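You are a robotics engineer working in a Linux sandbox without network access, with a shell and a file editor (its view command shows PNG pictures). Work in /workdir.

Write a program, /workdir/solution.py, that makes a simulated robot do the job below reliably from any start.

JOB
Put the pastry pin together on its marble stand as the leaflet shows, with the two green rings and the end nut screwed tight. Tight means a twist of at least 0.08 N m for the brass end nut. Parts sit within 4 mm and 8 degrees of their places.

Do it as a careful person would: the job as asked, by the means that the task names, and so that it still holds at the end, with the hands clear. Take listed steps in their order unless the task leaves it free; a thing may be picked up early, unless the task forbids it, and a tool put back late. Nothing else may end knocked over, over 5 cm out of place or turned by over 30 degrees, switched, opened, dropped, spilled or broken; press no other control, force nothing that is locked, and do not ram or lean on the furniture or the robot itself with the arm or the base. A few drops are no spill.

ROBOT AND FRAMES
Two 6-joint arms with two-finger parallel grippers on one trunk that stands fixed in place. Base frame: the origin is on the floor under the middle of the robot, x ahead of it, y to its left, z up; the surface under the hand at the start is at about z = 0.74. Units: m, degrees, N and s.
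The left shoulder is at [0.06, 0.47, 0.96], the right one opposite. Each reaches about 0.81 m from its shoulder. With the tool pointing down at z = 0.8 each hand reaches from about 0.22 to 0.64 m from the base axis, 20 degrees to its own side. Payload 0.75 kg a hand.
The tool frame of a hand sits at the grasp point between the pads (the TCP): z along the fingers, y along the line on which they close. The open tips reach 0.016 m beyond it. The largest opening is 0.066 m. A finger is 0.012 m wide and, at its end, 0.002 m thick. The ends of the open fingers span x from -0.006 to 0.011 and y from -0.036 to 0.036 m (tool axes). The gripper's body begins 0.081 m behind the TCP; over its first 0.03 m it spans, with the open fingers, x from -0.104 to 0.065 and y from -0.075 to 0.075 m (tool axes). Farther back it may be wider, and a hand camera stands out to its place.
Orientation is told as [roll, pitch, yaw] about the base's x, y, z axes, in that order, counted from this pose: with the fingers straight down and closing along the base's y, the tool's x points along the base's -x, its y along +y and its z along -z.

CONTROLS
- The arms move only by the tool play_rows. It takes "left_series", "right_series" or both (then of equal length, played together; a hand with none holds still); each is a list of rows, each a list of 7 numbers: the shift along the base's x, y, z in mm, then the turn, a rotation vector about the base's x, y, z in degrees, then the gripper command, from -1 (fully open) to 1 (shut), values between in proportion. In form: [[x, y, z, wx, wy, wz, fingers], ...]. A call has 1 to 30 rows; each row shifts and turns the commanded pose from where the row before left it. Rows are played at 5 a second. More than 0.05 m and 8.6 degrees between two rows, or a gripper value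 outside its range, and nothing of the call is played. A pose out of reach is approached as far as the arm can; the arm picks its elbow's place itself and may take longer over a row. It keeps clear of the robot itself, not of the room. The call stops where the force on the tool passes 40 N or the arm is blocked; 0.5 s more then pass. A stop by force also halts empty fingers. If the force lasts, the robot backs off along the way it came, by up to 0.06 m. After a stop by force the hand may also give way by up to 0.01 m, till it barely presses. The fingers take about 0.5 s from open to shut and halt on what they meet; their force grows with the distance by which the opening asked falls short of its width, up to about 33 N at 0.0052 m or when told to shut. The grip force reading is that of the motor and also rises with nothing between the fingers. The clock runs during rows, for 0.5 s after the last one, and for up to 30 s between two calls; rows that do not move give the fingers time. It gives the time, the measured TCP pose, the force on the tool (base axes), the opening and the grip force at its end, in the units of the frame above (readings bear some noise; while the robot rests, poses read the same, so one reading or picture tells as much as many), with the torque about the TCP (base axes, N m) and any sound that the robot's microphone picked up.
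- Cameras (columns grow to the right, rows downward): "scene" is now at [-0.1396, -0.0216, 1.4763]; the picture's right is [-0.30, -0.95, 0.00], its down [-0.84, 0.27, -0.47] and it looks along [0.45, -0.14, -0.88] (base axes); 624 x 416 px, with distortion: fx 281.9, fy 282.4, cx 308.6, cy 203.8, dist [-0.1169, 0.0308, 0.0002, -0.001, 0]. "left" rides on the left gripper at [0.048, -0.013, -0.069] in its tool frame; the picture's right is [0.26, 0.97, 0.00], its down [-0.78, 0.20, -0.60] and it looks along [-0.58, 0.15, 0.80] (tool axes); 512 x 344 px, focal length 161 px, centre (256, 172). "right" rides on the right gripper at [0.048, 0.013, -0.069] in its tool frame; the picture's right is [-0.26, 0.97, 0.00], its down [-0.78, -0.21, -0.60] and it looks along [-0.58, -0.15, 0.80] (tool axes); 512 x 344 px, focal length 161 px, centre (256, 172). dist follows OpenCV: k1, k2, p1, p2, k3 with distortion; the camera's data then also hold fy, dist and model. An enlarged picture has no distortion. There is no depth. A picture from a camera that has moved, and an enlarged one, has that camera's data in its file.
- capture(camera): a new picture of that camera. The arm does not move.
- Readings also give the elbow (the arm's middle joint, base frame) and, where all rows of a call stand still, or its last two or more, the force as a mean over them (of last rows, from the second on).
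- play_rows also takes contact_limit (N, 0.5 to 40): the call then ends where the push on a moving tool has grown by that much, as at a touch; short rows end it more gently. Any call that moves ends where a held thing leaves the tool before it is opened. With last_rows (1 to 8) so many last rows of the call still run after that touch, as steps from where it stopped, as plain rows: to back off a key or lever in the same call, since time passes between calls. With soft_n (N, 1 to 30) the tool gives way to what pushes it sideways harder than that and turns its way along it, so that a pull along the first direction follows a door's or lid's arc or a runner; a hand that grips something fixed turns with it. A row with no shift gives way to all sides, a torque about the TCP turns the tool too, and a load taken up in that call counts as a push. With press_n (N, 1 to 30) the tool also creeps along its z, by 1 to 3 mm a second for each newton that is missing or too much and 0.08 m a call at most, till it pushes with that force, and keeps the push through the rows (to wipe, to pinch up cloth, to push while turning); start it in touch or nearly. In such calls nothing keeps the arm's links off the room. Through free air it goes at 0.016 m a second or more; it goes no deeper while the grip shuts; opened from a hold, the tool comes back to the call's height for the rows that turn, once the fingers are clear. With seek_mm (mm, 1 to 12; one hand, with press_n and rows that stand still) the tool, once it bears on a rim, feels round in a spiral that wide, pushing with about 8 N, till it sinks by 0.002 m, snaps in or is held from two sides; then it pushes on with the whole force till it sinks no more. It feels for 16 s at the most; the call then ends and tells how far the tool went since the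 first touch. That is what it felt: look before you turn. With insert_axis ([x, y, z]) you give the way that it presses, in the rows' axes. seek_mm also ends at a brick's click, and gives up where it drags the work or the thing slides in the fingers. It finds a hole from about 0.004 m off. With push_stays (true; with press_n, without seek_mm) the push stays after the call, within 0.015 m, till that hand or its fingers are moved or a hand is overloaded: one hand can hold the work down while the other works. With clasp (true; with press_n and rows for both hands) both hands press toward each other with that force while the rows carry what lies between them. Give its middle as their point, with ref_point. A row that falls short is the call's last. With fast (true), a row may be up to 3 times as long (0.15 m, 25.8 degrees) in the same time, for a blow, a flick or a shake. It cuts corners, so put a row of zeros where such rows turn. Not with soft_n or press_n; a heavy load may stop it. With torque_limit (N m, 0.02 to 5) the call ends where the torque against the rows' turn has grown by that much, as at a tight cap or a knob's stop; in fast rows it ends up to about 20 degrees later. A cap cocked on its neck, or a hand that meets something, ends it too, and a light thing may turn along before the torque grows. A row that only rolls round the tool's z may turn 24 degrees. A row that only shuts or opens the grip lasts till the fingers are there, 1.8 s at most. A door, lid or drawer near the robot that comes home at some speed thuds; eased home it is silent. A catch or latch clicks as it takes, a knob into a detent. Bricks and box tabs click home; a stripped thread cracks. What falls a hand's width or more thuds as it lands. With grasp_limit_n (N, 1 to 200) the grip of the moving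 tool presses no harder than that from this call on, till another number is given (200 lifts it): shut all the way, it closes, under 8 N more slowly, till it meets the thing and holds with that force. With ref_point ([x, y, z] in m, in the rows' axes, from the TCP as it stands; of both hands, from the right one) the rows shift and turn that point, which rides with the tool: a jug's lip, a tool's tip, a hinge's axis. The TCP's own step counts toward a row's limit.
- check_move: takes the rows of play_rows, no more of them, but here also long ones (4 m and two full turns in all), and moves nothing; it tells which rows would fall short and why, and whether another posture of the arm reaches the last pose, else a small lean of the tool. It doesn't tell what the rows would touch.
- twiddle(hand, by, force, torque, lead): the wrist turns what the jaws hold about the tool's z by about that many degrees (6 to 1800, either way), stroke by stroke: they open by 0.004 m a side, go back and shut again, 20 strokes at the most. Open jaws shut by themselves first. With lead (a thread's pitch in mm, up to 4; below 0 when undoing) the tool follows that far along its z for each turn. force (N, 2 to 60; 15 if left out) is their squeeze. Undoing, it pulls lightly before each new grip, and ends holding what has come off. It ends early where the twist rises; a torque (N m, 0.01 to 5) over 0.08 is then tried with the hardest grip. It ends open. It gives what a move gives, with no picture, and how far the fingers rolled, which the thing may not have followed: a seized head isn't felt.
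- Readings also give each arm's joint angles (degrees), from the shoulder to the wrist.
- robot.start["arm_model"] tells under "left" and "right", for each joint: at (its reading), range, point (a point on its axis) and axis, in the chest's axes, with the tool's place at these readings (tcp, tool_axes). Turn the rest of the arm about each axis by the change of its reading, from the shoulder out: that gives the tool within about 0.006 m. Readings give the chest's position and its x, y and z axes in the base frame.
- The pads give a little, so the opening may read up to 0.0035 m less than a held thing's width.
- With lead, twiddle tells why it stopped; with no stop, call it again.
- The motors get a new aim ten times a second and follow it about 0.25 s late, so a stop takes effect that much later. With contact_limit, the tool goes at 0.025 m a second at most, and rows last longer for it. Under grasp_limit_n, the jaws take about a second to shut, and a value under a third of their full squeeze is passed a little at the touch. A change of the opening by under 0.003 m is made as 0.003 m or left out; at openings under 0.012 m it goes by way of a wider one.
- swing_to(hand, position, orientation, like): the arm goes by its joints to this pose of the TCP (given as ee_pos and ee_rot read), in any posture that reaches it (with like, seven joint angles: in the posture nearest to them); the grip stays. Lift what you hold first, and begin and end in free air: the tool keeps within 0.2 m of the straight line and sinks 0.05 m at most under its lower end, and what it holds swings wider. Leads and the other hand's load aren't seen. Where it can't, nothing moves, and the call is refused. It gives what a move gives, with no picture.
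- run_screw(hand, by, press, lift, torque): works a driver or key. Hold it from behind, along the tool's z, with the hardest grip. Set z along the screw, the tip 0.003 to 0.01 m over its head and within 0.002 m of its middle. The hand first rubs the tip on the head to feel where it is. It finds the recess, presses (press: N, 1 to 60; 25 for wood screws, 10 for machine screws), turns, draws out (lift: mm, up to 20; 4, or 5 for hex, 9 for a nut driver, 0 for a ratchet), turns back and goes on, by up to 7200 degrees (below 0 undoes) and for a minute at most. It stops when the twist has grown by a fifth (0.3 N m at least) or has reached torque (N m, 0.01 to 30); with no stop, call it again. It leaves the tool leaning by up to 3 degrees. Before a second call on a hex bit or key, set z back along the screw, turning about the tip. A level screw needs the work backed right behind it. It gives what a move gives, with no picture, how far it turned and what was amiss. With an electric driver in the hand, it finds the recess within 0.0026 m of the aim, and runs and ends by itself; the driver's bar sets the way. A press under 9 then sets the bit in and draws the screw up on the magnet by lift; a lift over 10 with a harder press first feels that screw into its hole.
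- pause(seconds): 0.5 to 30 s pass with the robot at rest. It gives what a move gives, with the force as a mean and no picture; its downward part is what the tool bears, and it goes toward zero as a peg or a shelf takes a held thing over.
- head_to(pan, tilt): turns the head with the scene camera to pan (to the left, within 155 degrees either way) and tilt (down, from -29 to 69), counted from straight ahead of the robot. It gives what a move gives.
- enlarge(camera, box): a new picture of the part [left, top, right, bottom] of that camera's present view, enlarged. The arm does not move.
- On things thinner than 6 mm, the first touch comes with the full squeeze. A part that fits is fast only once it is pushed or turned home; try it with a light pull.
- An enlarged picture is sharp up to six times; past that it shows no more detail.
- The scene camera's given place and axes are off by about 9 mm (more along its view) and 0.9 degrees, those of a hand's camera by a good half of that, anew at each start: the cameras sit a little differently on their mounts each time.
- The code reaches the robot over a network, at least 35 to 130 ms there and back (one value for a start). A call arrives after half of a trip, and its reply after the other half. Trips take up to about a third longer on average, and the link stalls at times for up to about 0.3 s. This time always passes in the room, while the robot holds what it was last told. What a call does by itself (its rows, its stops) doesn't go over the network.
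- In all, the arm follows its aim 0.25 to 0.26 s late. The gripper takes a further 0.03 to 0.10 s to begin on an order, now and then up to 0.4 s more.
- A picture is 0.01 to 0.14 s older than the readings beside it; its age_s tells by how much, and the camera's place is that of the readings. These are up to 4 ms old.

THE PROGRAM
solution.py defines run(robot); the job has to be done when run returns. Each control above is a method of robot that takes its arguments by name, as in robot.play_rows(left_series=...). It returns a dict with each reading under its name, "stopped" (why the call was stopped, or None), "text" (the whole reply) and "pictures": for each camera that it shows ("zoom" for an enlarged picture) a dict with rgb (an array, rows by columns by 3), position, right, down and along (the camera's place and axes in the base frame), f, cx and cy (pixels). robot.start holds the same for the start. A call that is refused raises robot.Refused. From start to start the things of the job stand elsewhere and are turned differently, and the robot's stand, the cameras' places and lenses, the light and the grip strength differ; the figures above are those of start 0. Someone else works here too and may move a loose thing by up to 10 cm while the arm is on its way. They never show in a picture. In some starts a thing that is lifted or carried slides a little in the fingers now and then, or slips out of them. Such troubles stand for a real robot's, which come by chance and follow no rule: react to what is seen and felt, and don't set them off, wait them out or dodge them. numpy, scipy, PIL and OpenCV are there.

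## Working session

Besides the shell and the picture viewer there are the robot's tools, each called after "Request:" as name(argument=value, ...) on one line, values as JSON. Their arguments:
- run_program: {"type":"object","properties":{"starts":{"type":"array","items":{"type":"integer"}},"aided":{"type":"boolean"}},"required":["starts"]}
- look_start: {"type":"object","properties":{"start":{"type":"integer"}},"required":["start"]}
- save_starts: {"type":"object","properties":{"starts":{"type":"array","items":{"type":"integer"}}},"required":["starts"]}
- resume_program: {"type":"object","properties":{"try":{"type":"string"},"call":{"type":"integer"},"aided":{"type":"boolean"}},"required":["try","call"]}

Start 0 reads:
time_s: 0.0
left_ee_pos: [0.3345, 0.1131, 0.9922]
left_ee_rot: [1.0, 0.8, -0.1]
left_ft_force: [-0.3, 0.7, 0.4]
left_torque: [0.01, 0.0, -0.02]
left_gripper_width: 0.0659
left_grasp_force: 0.1
left_joint angles: [52.4, 19.6, 0.0, 76.3, 0.1, 85.5, 52.2]
left_elbow: [0.155, 0.3459, 1.2231]
right_ee_pos: [0.3619, -0.2087, 1.0417]
right_ee_rot: [-0.8, 1.0, 0.5]
right_ft_force: [-0.2, -1.7, -0.5]
right_torque: [-0.01, -0.03, -0.03]
right_gripper_width: 0.0659
right_grasp_force: 0.0
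right_joint angles: [40.8, 8.6, 0.0, 82.6, 0.1, 90.1, 40.4]
right_elbow: [0.139, -0.4018, 1.2478]
chest position: [-0.0001, -0.0, 0.96]
chest axes: [[1.0, 0.0004, 0.0], [-0.0004, 1.0, 0.0], [0.0, 0.0, 1.0]]
head pan, tilt: [-17.8, 61.7]
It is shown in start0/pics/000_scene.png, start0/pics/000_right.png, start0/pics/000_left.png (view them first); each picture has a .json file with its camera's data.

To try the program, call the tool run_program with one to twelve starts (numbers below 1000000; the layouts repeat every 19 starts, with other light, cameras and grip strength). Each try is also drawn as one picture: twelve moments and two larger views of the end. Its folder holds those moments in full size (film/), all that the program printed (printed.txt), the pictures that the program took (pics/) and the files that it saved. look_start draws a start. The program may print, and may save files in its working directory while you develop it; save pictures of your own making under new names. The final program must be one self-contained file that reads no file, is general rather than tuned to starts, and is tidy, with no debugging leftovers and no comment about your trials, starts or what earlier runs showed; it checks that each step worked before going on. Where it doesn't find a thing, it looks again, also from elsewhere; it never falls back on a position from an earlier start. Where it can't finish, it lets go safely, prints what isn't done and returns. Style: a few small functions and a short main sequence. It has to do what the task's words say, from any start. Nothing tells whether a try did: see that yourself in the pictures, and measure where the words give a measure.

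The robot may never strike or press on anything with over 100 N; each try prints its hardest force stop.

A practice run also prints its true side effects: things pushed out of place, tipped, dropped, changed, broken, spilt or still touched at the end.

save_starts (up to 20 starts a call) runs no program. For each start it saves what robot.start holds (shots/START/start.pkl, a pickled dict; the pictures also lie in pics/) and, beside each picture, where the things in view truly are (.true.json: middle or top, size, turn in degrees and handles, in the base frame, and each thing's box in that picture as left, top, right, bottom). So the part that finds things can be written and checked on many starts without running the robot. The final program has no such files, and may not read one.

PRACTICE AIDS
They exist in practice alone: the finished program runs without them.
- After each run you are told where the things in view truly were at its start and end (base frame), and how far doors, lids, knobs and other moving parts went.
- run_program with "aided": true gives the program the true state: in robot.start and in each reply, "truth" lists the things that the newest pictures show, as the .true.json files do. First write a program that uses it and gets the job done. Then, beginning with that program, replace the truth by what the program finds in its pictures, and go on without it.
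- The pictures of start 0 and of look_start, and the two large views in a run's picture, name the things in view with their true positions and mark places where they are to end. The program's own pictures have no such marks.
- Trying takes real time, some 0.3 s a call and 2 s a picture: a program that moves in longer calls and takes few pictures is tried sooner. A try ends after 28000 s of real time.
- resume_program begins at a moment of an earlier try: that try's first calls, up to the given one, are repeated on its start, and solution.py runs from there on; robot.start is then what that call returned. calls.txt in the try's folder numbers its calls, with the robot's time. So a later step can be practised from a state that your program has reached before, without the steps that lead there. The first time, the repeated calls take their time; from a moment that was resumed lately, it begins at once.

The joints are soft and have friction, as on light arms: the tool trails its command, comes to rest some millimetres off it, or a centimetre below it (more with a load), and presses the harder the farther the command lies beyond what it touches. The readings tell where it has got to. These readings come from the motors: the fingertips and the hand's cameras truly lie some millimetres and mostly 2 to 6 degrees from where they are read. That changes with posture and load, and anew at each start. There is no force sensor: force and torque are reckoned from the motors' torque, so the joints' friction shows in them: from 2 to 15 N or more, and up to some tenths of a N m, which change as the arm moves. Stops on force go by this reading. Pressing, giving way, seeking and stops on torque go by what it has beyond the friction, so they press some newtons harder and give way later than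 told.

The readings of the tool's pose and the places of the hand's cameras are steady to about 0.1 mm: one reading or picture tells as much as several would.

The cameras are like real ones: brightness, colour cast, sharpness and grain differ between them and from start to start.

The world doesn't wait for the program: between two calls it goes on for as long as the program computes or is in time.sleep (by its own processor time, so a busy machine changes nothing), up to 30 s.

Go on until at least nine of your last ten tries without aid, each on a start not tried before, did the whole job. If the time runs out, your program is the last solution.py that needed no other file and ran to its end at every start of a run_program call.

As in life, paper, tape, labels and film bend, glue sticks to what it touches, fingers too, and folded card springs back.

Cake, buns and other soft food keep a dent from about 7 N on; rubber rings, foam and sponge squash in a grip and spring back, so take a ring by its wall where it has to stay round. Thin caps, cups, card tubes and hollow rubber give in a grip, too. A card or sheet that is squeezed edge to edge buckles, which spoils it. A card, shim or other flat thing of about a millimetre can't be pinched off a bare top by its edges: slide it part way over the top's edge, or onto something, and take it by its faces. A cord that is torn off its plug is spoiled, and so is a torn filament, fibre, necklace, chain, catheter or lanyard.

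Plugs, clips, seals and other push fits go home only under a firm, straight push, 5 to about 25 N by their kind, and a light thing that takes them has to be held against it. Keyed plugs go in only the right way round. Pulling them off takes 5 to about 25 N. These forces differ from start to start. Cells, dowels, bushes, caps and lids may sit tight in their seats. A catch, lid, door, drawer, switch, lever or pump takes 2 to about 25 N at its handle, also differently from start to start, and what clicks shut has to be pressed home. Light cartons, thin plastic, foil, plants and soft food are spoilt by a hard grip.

```bash
cd /workdir; ls -laR . | head -50; for f in start0/pics/*.json; do echo $f; cat $f; echo; done; nproc; free -g; python3 -V
```

```text
.:
total 16
drwxr-xr-x  4 agent agent 4096 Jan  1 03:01 .
drwxr-xr-x 22 root  root  4096 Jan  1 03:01 ..
drwxr-xr-x  2 agent agent 4096 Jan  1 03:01 pics
drwxr-xr-x  3 agent agent 4096 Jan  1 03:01 start0

./pics:
total 8
drwxr-xr-x 2 agent agent 4096 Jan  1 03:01 .
drwxr-xr-x 4 agent agent 4096 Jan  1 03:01 ..

./start0:
total 12
drwxr-xr-x 3 agent agent 4096 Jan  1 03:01 .
drwxr-xr-x 4 agent agent 4096 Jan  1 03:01 ..
drwxr-xr-x 2 agent agent 4096 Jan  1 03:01 pics

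./start0/pics:
total 896
drwxr-xr-x 2 agent agent   4096 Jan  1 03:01 .
drwxr-xr-x 3 agent agent   4096 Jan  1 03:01 ..
-rw-r--r-- 1 agent agent    197 Jan  1  1970 000_left.json
-rw-r--r-- 1 agent agent 253526 Jan  1  1970 000_left.png
-rw-r--r-- 1 agent agent    200 Jan  1  1970 000_right.json
-rw-r--r-- 1 agent agent 248852 Jan  1  1970 000_right.png
-rw-r--r-- 1 agent agent    278 Jan  1  1970 000_scene.json
-rw-r--r-- 1 agent agent 389976 Jan  1  1970 000_scene.png
start0/pics/000_left.json
{"position": [0.2884, 0.0996, 1.0625], "right": [-0.2523, 0.9674, 0.022], "down": [0.7858, 0.1915, 0.5881], "along": [0.5648, 0.1657, -0.8085], "f": 161.3, "cx": 256.0, "cy": 172.0, "age_s": 0.052}
start0/pics/000_right.json
{"position": [0.3159, -0.1954, 1.1121], "right": [0.249, 0.9683, -0.0178], "down": [0.7878, -0.1919, 0.5852], "along": [0.5633, -0.1598, -0.8107], "f": 161.3, "cx": 256.0, "cy": 172.0, "age_s": 0.041}
start0/pics/000_scene.json
{"position": [-0.1396, -0.0216, 1.4763], "right": [-0.3048, -0.9524, 0.0], "down": [-0.839, 0.2684, -0.4734], "along": [0.4509, -0.1443, -0.8809], "f": 281.9, "cx": 308.6, "cy": 203.8, "fy": 282.4, "dist": [-0.1169, 0.0308, 0.0002, -0.001, 0], "model": "radial", "age_s": 0.037}
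2
               total        used        free      shared  buff/cache   available
Mem:               3           0           3           0           0           3
Swap:              0           0           0
Python 3.13.15
```

View /workdir/start0/pics/000_scene.png

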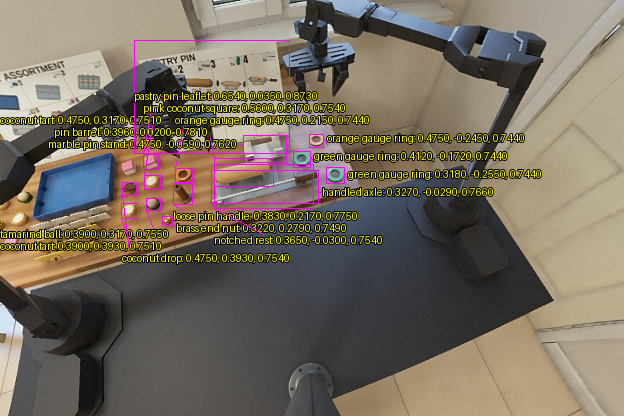

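View /workdir/start0/pics/000_right.png

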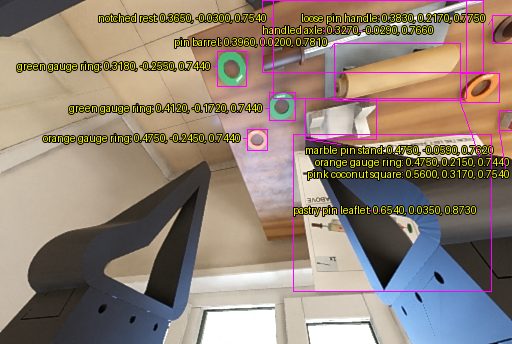

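View /workdir/start0/pics/000_left.png

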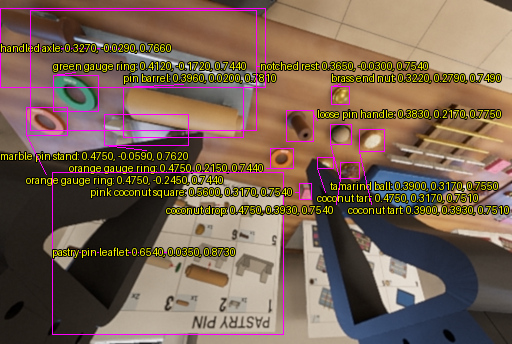

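Request:
save_starts(starts=[0,1,2,3,4,5,6,7,8,9,10,11,12,13,14,15,16,17,18])

```text
shots/0: start.pkl, pics/000_scene.true.json, pics/000_right.true.json, pics/000_left.true.json
shots/1: start.pkl, pics/000_scene.true.json, pics/000_right.true.json, pics/000_left.true.json
shots/2: start.pkl, pics/000_scene.true.json, pics/000_right.true.json, pics/000_left.true.json
shots/3: start.pkl, pics/000_scene.true.json, pics/000_right.true.json, pics/000_left.true.json
shots/4: start.pkl, pics/000_scene.true.json, pics/000_right.true.json, pics/000_left.true.json
shots/5: start.pkl, pics/000_scene.true.json, pics/000_right.true.json, pics/000_left.true.json
shots/6: start.pkl, pics/000_scene.true.json, pics/000_right.true.json, pics/000_left.true.json
shots/7: start.pkl, pics/000_scene.true.json, pics/000_right.true.json, pics/000_left.true.json
shots/8: start.pkl, pics/000_scene.true.json, pics/000_right.true.json, pics/000_left.true.json
shots/9: start.pkl, pics/000_scene.true.json, pics/000_right.true.json, pics/000_left.true.json
shots/10: start.pkl, pics/000_scene.true.json, pics/000_right.true.json, pics/000_left.true.json
shots/11: start.pkl, pics/000_scene.true.json, pics/000_right.true.json, pics/000_left.true.json
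shots/12: start.pkl, pics/000_scene.true.json, pics/000_right.true.json, pics/000_left.true.json
shots/13: start.pkl, pics/000_scene.true.json, pics/000_right.true.json, pics/000_left.true.json
shots/14: start.pkl, pics/000_scene.true.json, pics/000_right.true.json, pics/000_left.true.json
shots/15: start.pkl, pics/000_scene.true.json, pics/000_right.true.json, pics/000_left.true.json
shots/16: start.pkl, pics/000_scene.true.json, pics/000_right.true.json, pics/000_left.true.json
shots/17: start.pkl, pics/000_scene.true.json, pics/000_right.true.json, pics/000_left.true.json
shots/18: start.pkl, pics/000_scene.true.json, pics/000_right.true.json, pics/000_left.true.json
```

```bash
cd /workdir; ls shots/0 shots/0/pics; cat shots/0/pics/000_scene.true.json; echo; python3 -c "
import pickle
d=pickle.load(open('shots/0/start.pkl','rb'))
for k,v in d.items():
    if k=='pictures':
        for c,p in v.items(): print(c,{a:(b if a!='rgb' else b.shape) for a,b in p.items()})
    else: print(k,repr(v))
"; pip list 2>/dev/null
```

```text
shots/0:
pics
start.pkl

shots/0/pics:
000_left.json
000_left.png
000_left.true.json
000_right.json
000_right.png
000_right.true.json
000_scene.json
000_scene.png
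000_scene.true.json
{"time_s": 0.0, "things": [{"name": "marble pin stand", "centre": [0.475, -0.059, 0.762], "size": [0.13, 0.072, 0.043], "yaw": -92.0, "tilt": 0, "foot_top_z": [0.74, 0.783], "box": [243, 135, 286, 162]}, {"name": "pin barrel", "centre": [0.396, 0.02, 0.781], "size": [0.048, 0.048, 0.18], "yaw": 179.0, "tilt": 90, "foot_top_z": [0.757, 0.805], "box": [214, 158, 273, 186]}, {"name": "green gauge ring", "centre": [0.412, -0.172, 0.744], "size": [0.056, 0.056, 0.009], "yaw": -97.0, "tilt": 0, "foot_top_z": [0.74, 0.749], "box": [293, 151, 310, 167]}, {"name": "green gauge ring", "centre": [0.318, -0.255, 0.744], "size": [0.056, 0.056, 0.009], "yaw": 119.0, "tilt": 0, "foot_top_z": [0.74, 0.749], "box": [326, 167, 344, 183]}, {"name": "handled axle", "centre": [0.327, -0.029, 0.766], "size": [0.038, 0.038, 0.33], "yaw": 85.0, "tilt": 90, "foot_top_z": [0.747, 0.785], "box": [211, 170, 318, 203]}, {"name": "loose pin handle", "centre": [0.383, 0.217, 0.775], "size": [0.038, 0.038, 0.07], "yaw": -93.0, "tilt": 0, "foot_top_z": [0.74, 0.81], "box": [173, 183, 192, 204]}, {"name": "brass end nut", "centre": [0.322, 0.279, 0.749], "size": [0.027, 0.026, 0.018], "yaw": 49.0, "tilt": 0, "foot_top_z": [0.74, 0.758], "box": [162, 216, 172, 225]}, {"name": "notched rest", "centre": [0.365, -0.03, 0.754], "size": [0.3, 0.108, 0.028], "yaw": -91.0, "tilt": 0, "foot_top_z": [0.74, 0.768], "box": [214, 164, 313, 208]}, {"name": "orange gauge ring", "centre": [0.475, 0.215, 0.744], "size": [0.052, 0.052, 0.009], "yaw": -90.0, "tilt": 0, "foot_top_z": [0.74, 0.749], "box": [175, 168, 192, 182]}, {"name": "tamarind ball", "centre": [0.39, 0.317, 0.755], "size": [0.04, 0.039, 0.03], "yaw": -97.0, "tilt": 0, "foot_top_z": [0.74, 0.77], "box": [146, 198, 160, 210]}, {"name":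 "orange gauge ring", "centre": [0.475, -0.245, 0.744], "size": [0.052, 0.052, 0.009], "yaw": -90.0, "tilt": 0, "foot_top_z": [0.74, 0.749], "box": [309, 134, 323, 147]}, {"name": "coconut tart", "centre": [0.475, 0.317, 0.751], "size": [0.044, 0.044, 0.022], "yaw": -90.0, "tilt": 0, "foot_top_z": [0.74, 0.762], "box": [144, 175, 160, 189]}, {"name": "pastry pin leaflet", "centre": [0.654, 0.035, 0.873], "size": [0.42, 0.193, 0.265], "yaw": -97.0, "tilt": 0, "foot_top_z": [0.74, 1.005], "box": [134, 40, 289, 153]}, {"name": "coconut tart", "centre": [0.39, 0.393, 0.751], "size": [0.044, 0.044, 0.022], "yaw": -97.0, "tilt": 0, "foot_top_z": [0.74, 0.762], "box": [121, 203, 137, 218]}, {"name": "pink coconut square", "centre": [0.56, 0.317, 0.754], "size": [0.035, 0.035, 0.028], "yaw": -83.0, "tilt": 0, "foot_top_z": [0.74, 0.767], "box": [143, 154, 158, 169]}, {"name": "coconut drop", "centre": [0.475, 0.393, 0.754], "size": [0.042, 0.041, 0.028], "yaw": -90.0, "tilt": 0, "foot_top_z": [0.74, 0.768], "box": [122, 182, 136, 195]}]}
stopped None
text 'time_s: 0.0\nleft_ee_pos: [0.3345, 0.1131, 0.9922]\nleft_ee_rot: [1.0, 0.8, -0.1]\nleft_ft_force: [-0.3, 0.7, 0.4]\nleft_torque: [0.01, 0.0, -0.02]\nleft_gripper_width: 0.0659\nleft_grasp_force: 0.1\nleft_joint angles: [52.4, 19.6, 0.0, 76.3, 0.1, 85.5, 52.2]\nleft_elbow: [0.155, 0.3459, 1.2231]\nright_ee_pos: [0.3619, -0.2087, 1.0417]\nright_ee_rot: [-0.8, 1.0, 0.5]\nright_ft_force: [-0.2, -1.7, -0.5]\nright_torque: [-0.01, -0.03, -0.03]\nright_gripper_width: 0.0659\nright_grasp_force: 0.0\nright_joint angles: [40.8, 8.6, 0.0, 82.6, 0.1, 90.1, 40.4]\nright_elbow: [0.139, -0.4018, 1.2478]\nchest position: [-0.0001, -0.0, 0.96]\nchest axes: [[1.0, 0.0004, 0.0], [-0.0004, 1.0, 0.0], [0.0, 0.0, 1.0]]\nhead pan, tilt: [-17.8, 61.7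]'
time_s 0.0
left_ee_pos [0.3345, 0.1131, 0.9922]
left_ee_rot [1.0, 0.8, -0.1]
left_ft_force [-0.3, 0.7, 0.4]
left_torque [0.01, 0.0, -0.02]
left_gripper_width 0.0659
left_grasp_force 0.1
left_joint angles [52.4, 19.6, 0.0, 76.3, 0.1, 85.5, 52.2]
left_elbow [0.155, 0.3459, 1.2231]
right_ee_pos [0.3619, -0.2087, 1.0417]
right_ee_rot [-0.8, 1.0, 0.5]
right_ft_force [-0.2, -1.7, -0.5]
right_torque [-0.01, -0.03, -0.03]
right_gripper_width 0.0659
right_grasp_force 0.0
right_joint angles [40.8, 8.6, 0.0, 82.6, 0.1, 90.1, 40.4]
right_elbow [0.139, -0.4018, 1.2478]
chest position [-0.0001, -0.0, 0.96]
chest axes [[1.0, 0.0004, 0.0], [-0.0004, 1.0, 0.0], [0.0, 0.0, 1.0]]
head pan, tilt [-17.8, 61.7]
scene {'position': array([-0.1396, -0.0216,  1.4763]), 'right': array([-0.3048, -0.9524,  0.    ]), 'down': array([-0.839 ,  0.2684, -0.4734]), 'along': array([ 0.4509, -0.1443, -0.8809]), 'f': 281.9, 'cx': 308.6, 'cy': 203.8, 'fy': 282.4, 'dist': array([-0.1169,  0.0308,  0.0002, -0.001 ,  0.    ]), 'model': 'radial', 'age_s': 0.037, 'rgb': (416, 624, 3)}
right {'position': array([ 0.3159, -0.1954,  1.1121]), 'right': array([ 0.249 ,  0.9683, -0.0178]), 'down': array([ 0.7878, -0.1919,  0.5852]), 'along': array([ 0.5633, -0.1598, -0.8107]), 'f': 161.3, 'cx': 256.0, 'cy': 172.0, 'age_s': 0.041, 'rgb': (344, 512, 3)}
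left {'position': array([0.2884, 0.0996, 1.0625]), 'right': array([-0.2523,  0.9674,  0.022 ]), 'down': array([0.7858, 0.1915, 0.5881]), 'along': array([ 0.5648,  0.1657, -0.8085]), 'f': 161.3, 'cx': 256.0, 'cy': 172.0, 'age_s': 0.052, 'rgb': (344, 512, 3)}
arm_model {'left': {'at': [52.43, 19.6, 0.0, 76.29, 0.07, 85.48, 52.22], 'range': [[-175.0, 175.0], [-104.0, 70.0], [0.0, 0.0], [2.0, 178.0], [-175.0, 175.0], [-105.0, 126.0], [-175.0, 175.0]], 'point': [[0.06, 0.47, -0.0481], [0.06, 0.47, 0.0], [0.06, 0.47, 0.0], [0.1555, 0.3458, 0.2627], [0.2768, 0.1881, 0.2421], [0.3375, 0.1092, 0.2319], [0.3359, 0.1112, 0.1272]], 'axis': [[0.0, 0.0, -1.0], [0.7926, 0.6097, 0.0], [0.0, 0.0, 0.0], [0.7926, 0.6097, 0.0], [-0.6065, 0.7885, 0.1026], [0.7926, 0.6098, -0.0012], [0.0156, -0.0183, 0.9997]], 'slides': [False, False, False, False, False, False, False], 'tcp': [0.3345, 0.1129, 0.0322], 'tool_axes': [[-0.9999, 0.0027, 0.0148], [0.003, 0.9998, 0.0182], [-0.0148, 0.0183, -0.9997]]}, 'right': {'at': [40.85, 8.59, 0.0, 82.64, 0.07, 90.05, 40.35], 'range': [[-175.0, 175.0], [-104.0, 70.0], [0.0, 0.0], [2.0, 178.0], [-175.0, 175.0], [-105.0, 126.0], [-175.0, 175.0]], 'point': [[0.06, -0.47, -0.048], [0.06, -0.47, 0.0], [0.06, -0.47, 0.0], [0.1385, -0.4022, 0.2877], [0.2897, -0.2714, 0.2834], [0.3653, -0.206, 0.2813], [0.3635, -0.2074, 0.1765]], 'axis': [[0.0, 0.0, 1.0], [-0.6541, 0.7564, 0.0], [0.0, 0.0, 0.0], [-0.6541, 0.7564, 0.0], [0.7563, 0.6539, -0.0216], [-0.654, 0.7565, 0.0012], [-0.0178, -0.0137, -0.9997]], 'slides': [False, False, False, False, False, False, False], 'tcp': [0.3619, -0.2087, 0.0816], 'tool_axes': [[-0.9998, -0.0078, 0.0171], [-0.008, 0.9999, -0.0136], [-0.017, -0.0137, -0.9998]]}}
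```

```bash
cd /workdir; python3 -c "
import json,glob
for s in range(19):
    T={}
    for c in ['scene','left','right']:
        for t in json.load(open(f'shots/{s}/pics/000_{c}.true.json'))['things']:
            T[(t['name'],tuple(t['centre']))]=t
    print('START',s)
    for k,t in sorted(T.items()):
        if any(w in t['name'] for w in ['pin','ring','axle','nut ','end nut','rest']) and 'coconut' not in t['name']:
            print('   ',t['name'],t['centre'],t['size'],t['yaw'],t['tilt'],t['foot_top_z'])
    print('    others:',[ (t['name'],t['centre'][:2]) for k,t in T.items() if not( any(w in t['name'] for w in ['pin ','ring','axle','end nut','rest']))])
"; python3 -c "import cv2,scipy,numpy,PIL;print(cv2.__version__,scipy.__version__,numpy.__version__,PIL.__version__)"; python3 -m pip list 2>/dev/null; which gcc g++ cc
```

```text
START 0
    brass end nut [0.322, 0.279, 0.749] [0.027, 0.026, 0.018] 49.0 0 [0.74, 0.758]
    green gauge ring [0.318, -0.255, 0.744] [0.056, 0.056, 0.009] 119.0 0 [0.74, 0.749]
    green gauge ring [0.412, -0.172, 0.744] [0.056, 0.056, 0.009] -97.0 0 [0.74, 0.749]
    handled axle [0.327, -0.029, 0.766] [0.038, 0.038, 0.33] 85.0 90 [0.747, 0.785]
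    loose pin handle [0.383, 0.217, 0.775] [0.038, 0.038, 0.07] -93.0 0 [0.74, 0.81]
    marble pin stand [0.475, -0.059, 0.762] [0.13, 0.072, 0.043] -92.0 0 [0.74, 0.783]
    notched rest [0.365, -0.03, 0.754] [0.3, 0.108, 0.028] -91.0 0 [0.74, 0.768]
    orange gauge ring [0.475, -0.245, 0.744] [0.052, 0.052, 0.009] -90.0 0 [0.74, 0.749]
    orange gauge ring [0.475, 0.215, 0.744] [0.052, 0.052, 0.009] -90.0 0 [0.74, 0.749]
    pastry pin leaflet [0.654, 0.035, 0.873] [0.42, 0.193, 0.265] -97.0 0 [0.74, 1.005]
    pin barrel [0.396, 0.02, 0.781] [0.048, 0.048, 0.18] 179.0 90 [0.757, 0.805]
    others: [('tamarind ball', [0.39, 0.317]), ('coconut tart', [0.475, 0.317]), ('coconut tart', [0.39, 0.393]), ('pink coconut square', [0.56, 0.317]), ('coconut drop', [0.475, 0.393])]
START 1
    brass end nut [0.441, 0.168, 0.749] [0.027, 0.026, 0.018] 117.0 0 [0.74, 0.758]
    green gauge ring [0.376, -0.294, 0.744] [0.056, 0.056, 0.009] 175.0 0 [0.74, 0.749]
    green gauge ring [0.463, -0.206, 0.744] [0.056, 0.056, 0.009] -82.0 0 [0.74, 0.749]
    handled axle [0.359, -0.076, 0.766] [0.038, 0.038, 0.33] 81.0 90 [0.747, 0.785]
    loose pin handle [0.38, 0.157, 0.775] [0.038, 0.038, 0.07] -22.0 0 [0.74, 0.81]
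    marble pin stand [0.528, -0.07, 0.762] [0.13, 0.072, 0.043] -90.0 0 [0.74, 0.783]
    notched rest [0.397, -0.079, 0.754] [0.3, 0.108, 0.028] -95.0 0 [0.74, 0.768]
    orange gauge ring [0.525, -0.295, 0.744] [0.052, 0.052, 0.009] -90.0 0 [0.74, 0.749]
    orange gauge ring [0.525, 0.165, 0.744] [0.052, 0.052, 0.009] -90.0 0 [0.74, 0.749]
    pastry pin leaflet [0.692, -0.101, 0.873] [0.42, 0.193, 0.265] -89.0 0 [0.74, 1.005]
    pin barrel [0.431, -0.032, 0.781] [0.048, 0.048, 0.18] 175.0 90 [0.757, 0.805]
    others: [('tamarind ball', [0.44, 0.267]), ('coconut tart', [0.44, 0.343]), ('coconut tart', [0.525, 0.267])]
START 2
    brass end nut [0.467, 0.003, 0.749] [0.027, 0.026, 0.018] -133.0 0 [0.74, 0.758]
    green gauge ring [0.309, -0.351, 0.744] [0.056, 0.056, 0.009] 93.0 0 [0.74, 0.749]
    green gauge ring [0.46, -0.235, 0.744] [0.056, 0.056, 0.009] 11.0 0 [0.74, 0.749]
    handled axle [0.305, -0.132, 0.766] [0.038, 0.038, 0.33] 84.0 90 [0.747, 0.785]
    loose pin handle [0.385, 0.137, 0.775] [0.038, 0.038, 0.07] 126.0 0 [0.74, 0.81]
    marble pin stand [0.457, -0.104, 0.762] [0.13, 0.072, 0.043] -94.0 0 [0.74, 0.783]
    notched rest [0.343, -0.133, 0.754] [0.3, 0.108, 0.028] -92.0 0 [0.74, 0.768]
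    orange gauge ring [0.475, -0.345, 0.744] [0.052, 0.052, 0.009] -90.0 0 [0.74, 0.749]
    orange gauge ring [0.475, 0.115, 0.744] [0.052, 0.052, 0.009] -90.0 0 [0.74, 0.749]
    pastry pin leaflet [0.623, -0.112, 0.873] [0.42, 0.193, 0.265] -90.0 0 [0.74, 1.005]
    pin barrel [0.375, -0.084, 0.781] [0.048, 0.048, 0.18] 179.0 90 [0.757, 0.805]
    others: [('tamarind ball', [0.39, 0.217]), ('coconut tart', [0.475, 0.217]), ('coconut tart', [0.39, 0.293]), ('pink coconut square', [0.56, 0.217]), ('coconut drop', [0.475, 0.293])]
START 3
    brass end nut [0.394, 0.128, 0.749] [0.027, 0.026, 0.018] -16.0 0 [0.74, 0.758]
    green gauge ring [0.413, -0.327, 0.744] [0.056, 0.056, 0.009] -175.0 0 [0.74, 0.749]
    green gauge ring [0.495, -0.184, 0.744] [0.056, 0.056, 0.009] -103.0 0 [0.74, 0.749]
    handled axle [0.35, -0.107, 0.766] [0.038, 0.038, 0.33] 92.0 90 [0.747, 0.785]
    loose pin handle [0.411, 0.181, 0.775] [0.038, 0.038, 0.07] 99.0 0 [0.74, 0.81]
    marble pin stand [0.518, -0.02, 0.762] [0.13, 0.072, 0.043] -82.0 0 [0.74, 0.783]
    notched rest [0.387, -0.103, 0.754] [0.3, 0.108, 0.028] -84.0 0 [0.74, 0.768]
    orange gauge ring [0.525, -0.295, 0.744] [0.052, 0.052, 0.009] -90.0 0 [0.74, 0.749]
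    orange gauge ring [0.525, 0.165, 0.744] [0.052, 0.052, 0.009] -90.0 0 [0.74, 0.749]
    pastry pin leaflet [0.72, -0.055, 0.873] [0.42, 0.193, 0.265] -101.0 0 [0.74, 1.005]
    pin barrel [0.412, -0.05, 0.781] [0.048, 0.048, 0.18] -174.0 90 [0.757, 0.805]
    others: [('tamarind ball', [0.44, 0.267]), ('coconut tart', [0.525, 0.267]), ('coconut tart', [0.44, 0.343]), ('coconut drop', [0.525, 0.343]), ('pink coconut square', [0.61, 0.267])]
START 4
    brass end nut [0.384, 0.191, 0.749] [0.027, 0.026, 0.018] 117.0 0 [0.74, 0.758]
    green gauge ring [0.423, -0.333, 0.744] [0.056, 0.056, 0.009] 150.0 0 [0.74, 0.749]
    green gauge ring [0.519, -0.259, 0.744] [0.056, 0.056, 0.009] -95.0 0 [0.74, 0.749]
    handled axle [0.378, -0.091, 0.766] [0.038, 0.038, 0.33] 87.0 90 [0.747, 0.785]
    loose pin handle [0.361, 0.119, 0.775] [0.038, 0.038, 0.07] -73.0 0 [0.74, 0.81]
    marble pin stand [0.528, -0.12, 0.762] [0.13, 0.072, 0.043] -90.0 0 [0.74, 0.783]
    notched rest [0.416, -0.091, 0.754] [0.3, 0.108, 0.028] -89.0 0 [0.74, 0.768]
    orange gauge ring [0.525, -0.345, 0.744] [0.052, 0.052, 0.009] -90.0 0 [0.74, 0.749]
    orange gauge ring [0.525, 0.115, 0.744] [0.052, 0.052, 0.009] -90.0 0 [0.74, 0.749]
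    pastry pin leaflet [0.684, -0.068, 0.873] [0.42, 0.193, 0.265] -91.0 0 [0.74, 1.005]
    pin barrel [0.445, -0.04, 0.781] [0.048, 0.048, 0.18] -179.0 90 [0.757, 0.805]
    others: [('tamarind ball', [0.44, 0.217]), ('coconut tart', [0.525, 0.217]), ('coconut tart', [0.44, 0.293]), ('coconut drop', [0.525, 0.293]), ('pink coconut square', [0.61, 0.217])]
START 5
    brass end nut [0.487, 0.245, 0.749] [0.027, 0.026, 0.018] -21.0 0 [0.74, 0.758]
    green gauge ring [0.326, -0.17, 0.744] [0.056, 0.056, 0.009] 179.0 0 [0.74, 0.749]
    green gauge ring [0.485, -0.054, 0.744] [0.056, 0.056, 0.009] -105.0 0 [0.74, 0.749]
    handled axle [0.307, 0.056, 0.766] [0.038, 0.038, 0.33] 89.0 90 [0.747, 0.785]
    loose pin handle [0.312, 0.263, 0.775] [0.038, 0.038, 0.07] 17.0 0 [0.74, 0.81]
    marble pin stand [0.468, 0.091, 0.762] [0.13, 0.072, 0.043] -95.0 0 [0.74, 0.783]
    notched rest [0.345, 0.058, 0.754] [0.3, 0.108, 0.028] -87.0 0 [0.74, 0.768]
    orange gauge ring [0.475, -0.145, 0.744] [0.052, 0.052, 0.009] -90.0 0 [0.74, 0.749]
    orange gauge ring [0.475, 0.315, 0.744] [0.052, 0.052, 0.009] -90.0 0 [0.74, 0.749]
    pastry pin leaflet [0.649, 0.046, 0.873] [0.42, 0.193, 0.265] -87.0 0 [0.74, 1.005]
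    pin barrel [0.372, 0.109, 0.781] [0.048, 0.048, 0.18] -176.0 90 [0.757, 0.805]
    others: [('tamarind ball', [0.39, 0.417]), ('coconut tart', [0.475, 0.417])]
START 6
    brass end nut [0.446, 0.137, 0.749] [0.027, 0.026, 0.018] -76.0 0 [0.74, 0.758]
    green gauge ring [0.39, -0.302, 0.744] [0.056, 0.056, 0.009] 111.0 0 [0.74, 0.749]
    green gauge ring [0.531, -0.194, 0.744] [0.056, 0.056, 0.009] 112.0 0 [0.74, 0.749]
    handled axle [0.355, -0.071, 0.766] [0.038, 0.038, 0.33] 92.0 90 [0.747, 0.785]
    loose pin handle [0.529, 0.069, 0.775] [0.038, 0.038, 0.07] -8.0 0 [0.74, 0.81]
    marble pin stand [0.525, -0.062, 0.762] [0.13, 0.072, 0.043] -88.0 0 [0.74, 0.783]
    notched rest [0.393, -0.067, 0.754] [0.3, 0.108, 0.028] -84.0 0 [0.74, 0.768]
    orange gauge ring [0.525, -0.295, 0.744] [0.052, 0.052, 0.009] -90.0 0 [0.74, 0.749]
    orange gauge ring [0.525, 0.165, 0.744] [0.052, 0.052, 0.009] -90.0 0 [0.74, 0.749]
    pastry pin leaflet [0.71, -0.07, 0.873] [0.42, 0.193, 0.265] -96.0 0 [0.74, 1.005]
    pin barrel [0.418, -0.014, 0.781] [0.048, 0.048, 0.18] -174.0 90 [0.757, 0.805]
    others: [('tamarind ball', [0.44, 0.267]), ('coconut tart', [0.525, 0.267]), ('coconut tart', [0.44, 0.343]), ('coconut drop', [0.525, 0.343]), ('pink coconut square', [0.61, 0.267])]
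START 7
    brass end nut [0.395, 0.187, 0.749] [0.027, 0.026, 0.018] 94.0 0 [0.74, 0.758]
    green gauge ring [0.332, -0.27, 0.744] [0.056, 0.056, 0.009] 126.0 0 [0.74, 0.749]
    green gauge ring [0.427, -0.16, 0.744] [0.056, 0.056, 0.009] -85.0 0 [0.74, 0.749]
    handled axle [0.295, -0.042, 0.766] [0.038, 0.038, 0.33] 84.0 90 [0.747, 0.785]
    loose pin handle [0.482, 0.133, 0.775] [0.038, 0.038, 0.07] -54.0 0 [0.74, 0.81]
    marble pin stand [0.449, -0.035, 0.762] [0.13, 0.072, 0.043] -90.0 0 [0.74, 0.783]
    notched rest [0.333, -0.043, 0.754] [0.3, 0.108, 0.028] -92.0 0 [0.74, 0.768]
    orange gauge ring [0.475, -0.245, 0.744] [0.052, 0.052, 0.009] -90.0 0 [0.74, 0.749]
    orange gauge ring [0.475, 0.215, 0.744] [0.052, 0.052, 0.009] -90.0 0 [0.74, 0.749]
    pastry pin leaflet [0.671, 0.026, 0.873] [0.42, 0.193, 0.265] -84.0 0 [0.74, 1.005]
    pin barrel [0.365, 0.005, 0.781] [0.048, 0.048, 0.18] 178.0 90 [0.757, 0.805]
    others: [('tamarind ball', [0.39, 0.317]), ('coconut tart', [0.475, 0.317]), ('coconut tart', [0.39, 0.393]), ('pink coconut square', [0.56, 0.317]), ('coconut drop', [0.475, 0.393])]
START 8
    brass end nut [0.295, 0.281, 0.749] [0.027, 0.026, 0.018] -131.0 0 [0.74, 0.758]
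    green gauge ring [0.377, -0.261, 0.744] [0.056, 0.056, 0.009] -125.0 0 [0.74, 0.749]
    green gauge ring [0.448, 0.096, 0.744] [0.056, 0.056, 0.009] 131.0 0 [0.74, 0.749]
    handled axle [0.293, -0.04, 0.766] [0.038, 0.038, 0.33] 83.0 90 [0.747, 0.785]
    loose pin handle [0.369, 0.222, 0.775] [0.038, 0.038, 0.07] 52.0 0 [0.74, 0.81]
    marble pin stand [0.458, -0.037, 0.762] [0.13, 0.072, 0.043] -75.0 0 [0.74, 0.783]
    notched rest [0.331, -0.042, 0.754] [0.3, 0.108, 0.028] -93.0 0 [0.74, 0.768]
    orange gauge ring [0.475, -0.245, 0.744] [0.052, 0.052, 0.009] -90.0 0 [0.74, 0.749]
    orange gauge ring [0.475, 0.215, 0.744] [0.052, 0.052, 0.009] -90.0 0 [0.74, 0.749]
    pastry pin leaflet [0.648, -0.034, 0.873] [0.42, 0.193, 0.265] -83.0 0 [0.74, 1.005]
    pin barrel [0.363, 0.006, 0.781] [0.048, 0.048, 0.18] 178.0 90 [0.757, 0.805]
    others: [('tamarind ball', [0.39, 0.317]), ('coconut tart', [0.475, 0.317]), ('coconut tart', [0.39, 0.393]), ('coconut drop', [0.475, 0.393]), ('pink coconut square', [0.56, 0.317])]
START 9
    brass end nut [0.551, 0.133, 0.749] [0.027, 0.026, 0.018] 3.0 0 [0.74, 0.758]
    green gauge ring [0.393, -0.278, 0.744] [0.056, 0.056, 0.009] 77.0 0 [0.74, 0.749]
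    green gauge ring [0.499, -0.125, 0.744] [0.056, 0.056, 0.009] -97.0 0 [0.74, 0.749]
    handled axle [0.354, -0.047, 0.766] [0.038, 0.038, 0.33] 91.0 90 [0.747, 0.785]
    loose pin handle [0.364, 0.246, 0.775] [0.038, 0.038, 0.07] -80.0 0 [0.74, 0.81]
    marble pin stand [0.516, -0.008, 0.762] [0.13, 0.072, 0.043] -85.0 0 [0.74, 0.783]
    notched rest [0.391, -0.043, 0.754] [0.3, 0.108, 0.028] -85.0 0 [0.74, 0.768]
    orange gauge ring [0.525, -0.245, 0.744] [0.052, 0.052, 0.009] -90.0 0 [0.74, 0.749]
    orange gauge ring [0.525, 0.215, 0.744] [0.052, 0.052, 0.009] -90.0 0 [0.74, 0.749]
    pastry pin leaflet [0.699, -0.006, 0.873] [0.42, 0.193, 0.265] -92.0 0 [0.74, 1.005]
    pin barrel [0.417, 0.009, 0.781] [0.048, 0.048, 0.18] -175.0 90 [0.757, 0.805]
    others: [('tamarind ball', [0.44, 0.317]), ('coconut tart', [0.525, 0.317]), ('coconut tart', [0.44, 0.393]), ('coconut drop', [0.525, 0.393]), ('pink coconut square', [0.61, 0.317])]
START 10
    brass end nut [0.502, 0.253, 0.749] [0.027, 0.026, 0.018] -170.0 0 [0.74, 0.758]
    green gauge ring [0.36, -0.176, 0.744] [0.056, 0.056, 0.009] 152.0 0 [0.74, 0.749]
    green gauge ring [0.519, -0.072, 0.744] [0.056, 0.056, 0.009] 97.0 0 [0.74, 0.749]
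    handled axle [0.314, 0.087, 0.766] [0.038, 0.038, 0.33] 89.0 90 [0.747, 0.785]
    loose pin handle [0.396, 0.306, 0.775] [0.038, 0.038, 0.07] -25.0 0 [0.74, 0.81]
    marble pin stand [0.478, 0.08, 0.762] [0.13, 0.072, 0.043] -90.0 0 [0.74, 0.783]
    notched rest [0.352, 0.089, 0.754] [0.3, 0.108, 0.028] -87.0 0 [0.74, 0.768]
    orange gauge ring [0.475, -0.145, 0.744] [0.052, 0.052, 0.009] -90.0 0 [0.74, 0.749]
    orange gauge ring [0.475, 0.315, 0.744] [0.052, 0.052, 0.009] -90.0 0 [0.74, 0.749]
    pastry pin leaflet [0.673, 0.09, 0.873] [0.42, 0.193, 0.265] -88.0 0 [0.74, 1.005]
    pin barrel [0.379, 0.14, 0.781] [0.048, 0.048, 0.18] -177.0 90 [0.757, 0.805]
    others: [('tamarind ball', [0.39, 0.417]), ('coconut tart', [0.475, 0.417]), ('coconut tart', [0.39, 0.493]), ('pink coconut square', [0.56, 0.417]), ('coconut drop', [0.475, 0.493])]
START 11
    brass end nut [0.486, 0.127, 0.749] [0.027, 0.026, 0.018] -176.0 0 [0.74, 0.758]
    green gauge ring [0.307, -0.31, 0.744] [0.056, 0.056, 0.009] -132.0 0 [0.74, 0.749]
    green gauge ring [0.492, -0.164, 0.744] [0.056, 0.056, 0.009] -72.0 0 [0.74, 0.749]
    handled axle [0.319, -0.038, 0.766] [0.038, 0.038, 0.33] 85.0 90 [0.747, 0.785]
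    loose pin handle [0.4, 0.18, 0.775] [0.038, 0.038, 0.07] -62.0 0 [0.74, 0.81]
    marble pin stand [0.473, -0.015, 0.762] [0.13, 0.072, 0.043] -91.0 0 [0.74, 0.783]
    notched rest [0.357, -0.039, 0.754] [0.3, 0.108, 0.028] -91.0 0 [0.74, 0.768]
    orange gauge ring [0.475, -0.245, 0.744] [0.052, 0.052, 0.009] -90.0 0 [0.74, 0.749]
    orange gauge ring [0.475, 0.215, 0.744] [0.052, 0.052, 0.009] -90.0 0 [0.74, 0.749]
    pin barrel [0.388, 0.011, 0.781] [0.048, 0.048, 0.18] 180.0 90 [0.757, 0.805]
    others: [('tamarind ball', [0.39, 0.317]), ('coconut tart', [0.475, 0.317]), ('coconut tart', [0.39, 0.393])]
START 12
    brass end nut [0.453, 0.107, 0.749] [0.027, 0.026, 0.018] -120.0 0 [0.74, 0.758]
    green gauge ring [0.371, -0.23, 0.744] [0.056, 0.056, 0.009] -34.0 0 [0.74, 0.749]
    green gauge ring [0.471, -0.153, 0.744] [0.056, 0.056, 0.009] 129.0 0 [0.74, 0.749]
    handled axle [0.305, 0.028, 0.766] [0.038, 0.038, 0.33] 89.0 90 [0.747, 0.785]
    loose pin handle [0.41, 0.237, 0.775] [0.038, 0.038, 0.07] 77.0 0 [0.74, 0.81]
    marble pin stand [0.468, -0.023, 0.762] [0.13, 0.072, 0.043] -88.0 0 [0.74, 0.783]
    notched rest [0.343, 0.03, 0.754] [0.3, 0.108, 0.028] -87.0 0 [0.74, 0.768]
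    orange gauge ring [0.475, -0.245, 0.744] [0.052, 0.052, 0.009] -90.0 0 [0.74, 0.749]
    orange gauge ring [0.475, 0.215, 0.744] [0.052, 0.052, 0.009] -90.0 0 [0.74, 0.749]
    pastry pin leaflet [0.67, -0.045, 0.873] [0.42, 0.193, 0.265] -88.0 0 [0.74, 1.005]
    pin barrel [0.371, 0.082, 0.781] [0.048, 0.048, 0.18] -177.0 90 [0.757, 0.805]
    others: [('tamarind ball', [0.39, 0.317]), ('coconut tart', [0.475, 0.317]), ('coconut tart', [0.39, 0.393]), ('pink coconut square', [0.56, 0.317]), ('coconut drop', [0.475, 0.393])]
START 13
    brass end nut [0.362, 0.23, 0.749] [0.027, 0.026, 0.018] 49.0 0 [0.74, 0.758]
    green gauge ring [0.486, -0.217, 0.744] [0.056, 0.056, 0.009] -167.0 0 [0.74, 0.749]
    green gauge ring [0.542, 0.11, 0.744] [0.056, 0.056, 0.009] 89.0 0 [0.74, 0.749]
    handled axle [0.399, -0.017, 0.766] [0.038, 0.038, 0.33] 87.0 90 [0.747, 0.785]
    loose pin handle [0.452, 0.235, 0.775] [0.038, 0.038, 0.07] -152.0 0 [0.74, 0.81]
    marble pin stand [0.568, -0.005, 0.762] [0.13, 0.072, 0.043] 99.0 0 [0.74, 0.783]
    notched rest [0.437, -0.016, 0.754] [0.3, 0.108, 0.028] -89.0 0 [0.74, 0.768]
    orange gauge ring [0.575, -0.195, 0.744] [0.052, 0.052, 0.009] -90.0 0 [0.74, 0.749]
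    orange gauge ring [0.575, 0.265, 0.744] [0.052, 0.052, 0.009] -90.0 0 [0.74, 0.749]
    pastry pin leaflet [0.747, -0.033, 0.873] [0.42, 0.193, 0.265] -94.0 0 [0.74, 1.005]
    pin barrel [0.466, 0.035, 0.781] [0.048, 0.048, 0.18] -179.0 90 [0.757, 0.805]
    others: [('tamarind ball', [0.49, 0.367]), ('coconut tart', [0.575, 0.367]), ('coconut tart', [0.49, 0.443]), ('coconut drop', [0.575, 0.443]), ('pink coconut square', [0.66, 0.367])]
START 14
    brass end nut [0.427, 0.156, 0.749] [0.027, 0.026, 0.018] 10.0 0 [0.74, 0.758]
    green gauge ring [0.35, -0.197, 0.744] [0.056, 0.056, 0.009] 74.0 0 [0.74, 0.749]
    green gauge ring [0.409, -0.093, 0.744] [0.056, 0.056, 0.009] -85.0 0 [0.74, 0.749]
    handled axle [0.296, 0.026, 0.766] [0.038, 0.038, 0.33] 88.0 90 [0.747, 0.785]
    loose pin handle [0.305, 0.294, 0.775] [0.038, 0.038, 0.07] -99.0 0 [0.74, 0.81]
    marble pin stand [0.466, 0.027, 0.762] [0.13, 0.072, 0.043] -84.0 0 [0.74, 0.783]
    notched rest [0.334, 0.027, 0.754] [0.3, 0.108, 0.028] -88.0 0 [0.74, 0.768]
    orange gauge ring [0.475, -0.195, 0.744] [0.052, 0.052, 0.009] -90.0 0 [0.74, 0.749]
    orange gauge ring [0.475, 0.265, 0.744] [0.052, 0.052, 0.009] -90.0 0 [0.74, 0.749]
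    pastry pin leaflet [0.665, 0.051, 0.873] [0.42, 0.193, 0.265] -81.0 0 [0.74, 1.005]
    pin barrel [0.362, 0.078, 0.781] [0.048, 0.048, 0.18] -177.0 90 [0.757, 0.805]
    others: [('tamarind ball', [0.39, 0.367]), ('coconut tart', [0.475, 0.367]), ('coconut tart', [0.39, 0.443]), ('pink coconut square', [0.56, 0.367]), ('coconut drop', [0.475, 0.443])]
START 15
    brass end nut [0.37, 0.279, 0.749] [0.027, 0.026, 0.018] -41.0 0 [0.74, 0.758]
    green gauge ring [0.351, -0.168, 0.744] [0.056, 0.056, 0.009] 116.0 0 [0.74, 0.749]
    green gauge ring [0.46, -0.101, 0.744] [0.056, 0.056, 0.009] -82.0 0 [0.74, 0.749]
    handled axle [0.359, 0.06, 0.766] [0.038, 0.038, 0.33] 87.0 90 [0.747, 0.785]
    loose pin handle [0.456, 0.267, 0.775] [0.038, 0.038, 0.07] 141.0 0 [0.74, 0.81]
    marble pin stand [0.511, 0.069, 0.762] [0.13, 0.072, 0.043] -88.0 0 [0.74, 0.783]
    notched rest [0.397, 0.061, 0.754] [0.3, 0.108, 0.028] -89.0 0 [0.74, 0.768]
    orange gauge ring [0.525, -0.195, 0.744] [0.052, 0.052, 0.009] -90.0 0 [0.74, 0.749]
    orange gauge ring [0.525, 0.265, 0.744] [0.052, 0.052, 0.009] -90.0 0 [0.74, 0.749]
    pastry pin leaflet [0.702, 0.024, 0.873] [0.42, 0.193, 0.265] -86.0 0 [0.74, 1.005]
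    pin barrel [0.426, 0.111, 0.781] [0.048, 0.048, 0.18] -179.0 90 [0.757, 0.805]
    others: [('tamarind ball', [0.44, 0.367]), ('coconut tart', [0.525, 0.367]), ('coconut tart', [0.44, 0.443])]
START 16
    brass end nut [0.389, 0.168, 0.749] [0.027, 0.026, 0.018] -24.0 0 [0.74, 0.758]
    green gauge ring [0.359, -0.321, 0.744] [0.056, 0.056, 0.009] -109.0 0 [0.74, 0.749]
    green gauge ring [0.526, -0.207, 0.744] [0.056, 0.056, 0.009] -86.0 0 [0.74, 0.749]
    handled axle [0.355, -0.079, 0.766] [0.038, 0.038, 0.33] 87.0 90 [0.747, 0.785]
    loose pin handle [0.449, 0.202, 0.775] [0.038, 0.038, 0.07] -141.0 0 [0.74, 0.81]
    marble pin stand [0.51, 0.004, 0.762] [0.13, 0.072, 0.043] -92.0 0 [0.74, 0.783]
    notched rest [0.393, -0.079, 0.754] [0.3, 0.108, 0.028] -89.0 0 [0.74, 0.768]
    orange gauge ring [0.525, -0.295, 0.744] [0.052, 0.052, 0.009] -90.0 0 [0.74, 0.749]
    orange gauge ring [0.525, 0.165, 0.744] [0.052, 0.052, 0.009] -90.0 0 [0.74, 0.749]
    pastry pin leaflet [0.679, -0.075, 0.873] [0.42, 0.193, 0.265] -90.0 0 [0.74, 1.005]
    pin barrel [0.422, -0.028, 0.781] [0.048, 0.048, 0.18] -179.0 90 [0.757, 0.805]
    others: [('tamarind ball', [0.44, 0.267]), ('coconut tart', [0.44, 0.343]), ('coconut tart', [0.525, 0.267])]
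START 17
    brass end nut [0.46, 0.223, 0.749] [0.027, 0.026, 0.018] -48.0 0 [0.74, 0.758]
    green gauge ring [0.438, -0.27, 0.744] [0.056, 0.056, 0.009] -138.0 0 [0.74, 0.749]
    green gauge ring [0.523, -0.095, 0.744] [0.056, 0.056, 0.009] -128.0 0 [0.74, 0.749]
    handled axle [0.349, -0.03, 0.766] [0.038, 0.038, 0.33] 87.0 90 [0.747, 0.785]
    loose pin handle [0.381, 0.221, 0.775] [0.038, 0.038, 0.07] -34.0 0 [0.74, 0.81]
    marble pin stand [0.519, 0.092, 0.762] [0.13, 0.072, 0.043] -95.0 0 [0.74, 0.783]
    notched rest [0.387, -0.03, 0.754] [0.3, 0.108, 0.028] -89.0 0 [0.74, 0.768]
    orange gauge ring [0.525, -0.245, 0.744] [0.052, 0.052, 0.009] -90.0 0 [0.74, 0.749]
    orange gauge ring [0.525, 0.215, 0.744] [0.052, 0.052, 0.009] -90.0 0 [0.74, 0.749]
    pastry pin leaflet [0.696, -0.011, 0.873] [0.42, 0.193, 0.265] -86.0 0 [0.74, 1.005]
    pin barrel [0.416, 0.021, 0.781] [0.048, 0.048, 0.18] -179.0 90 [0.757, 0.805]
    others: [('tamarind ball', [0.44, 0.317]), ('coconut tart', [0.525, 0.317]), ('coconut tart', [0.44, 0.393]), ('coconut drop', [0.525, 0.393]), ('pink coconut square', [0.61, 0.317])]
START 18
    brass end nut [0.298, 0.225, 0.749] [0.027, 0.026, 0.018] -38.0 0 [0.74, 0.758]
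    green gauge ring [0.382, -0.263, 0.744] [0.056, 0.056, 0.009] -18.0 0 [0.74, 0.749]
    green gauge ring [0.404, -0.159, 0.744] [0.056, 0.056, 0.009] -73.0 0 [0.74, 0.749]
    handled axle [0.322, -0.001, 0.766] [0.038, 0.038, 0.33] 91.0 90 [0.747, 0.785]
    loose pin handle [0.386, 0.252, 0.775] [0.038, 0.038, 0.07] 41.0 0 [0.74, 0.81]
    marble pin stand [0.478, -0.02, 0.762] [0.13, 0.072, 0.043] -90.0 0 [0.74, 0.783]
    notched rest [0.36, 0.002, 0.754] [0.3, 0.108, 0.028] -85.0 0 [0.74, 0.768]
    orange gauge ring [0.475, -0.245, 0.744] [0.052, 0.052, 0.009] -90.0 0 [0.74, 0.749]
    orange gauge ring [0.475, 0.215, 0.744] [0.052, 0.052, 0.009] -90.0 0 [0.74, 0.749]
    pastry pin leaflet [0.653, -0.051, 0.873] [0.42, 0.193, 0.265] -97.0 0 [0.74, 1.005]
    pin barrel [0.386, 0.055, 0.781] [0.048, 0.048, 0.18] -175.0 90 [0.757, 0.805]
    others: [('tamarind ball', [0.39, 0.317]), ('coconut tart', [0.475, 0.317]), ('coconut tart', [0.39, 0.393]), ('pink coconut square', [0.56, 0.317]), ('coconut drop', [0.475, 0.393])]
4.12.0 1.16.1 2.3.5 12.3.0which: no gcc in (/usr/local/sbin:/usr/local/bin:/usr/sbin:/usr/bin:/sbin:/bin)
which: no g++ in (/usr/local/sbin:/usr/local/bin:/usr/sbin:/usr/bin:/sbin:/bin)
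which: no cc in (/usr/local/sbin:/usr/local/bin:/usr/sbin:/usr/bin:/sbin:/bin)
```

```bash
cd /workdir; mkdir -p v; python3 -c "
from PIL import Image
for g in range(4):
    ims=[Image.open(f'shots/{s}/pics/000_scene.png') for s in range(g*6,min(19,g*6+6))]
    W=Image.new('RGB',(624*2,416*3))
    for i,im in enumerate(ims): W.paste(im,(624*(i%2),416*(i//2)))
    W.save(f'v/sc{g}.png')
"
```

```text
(no output)
```

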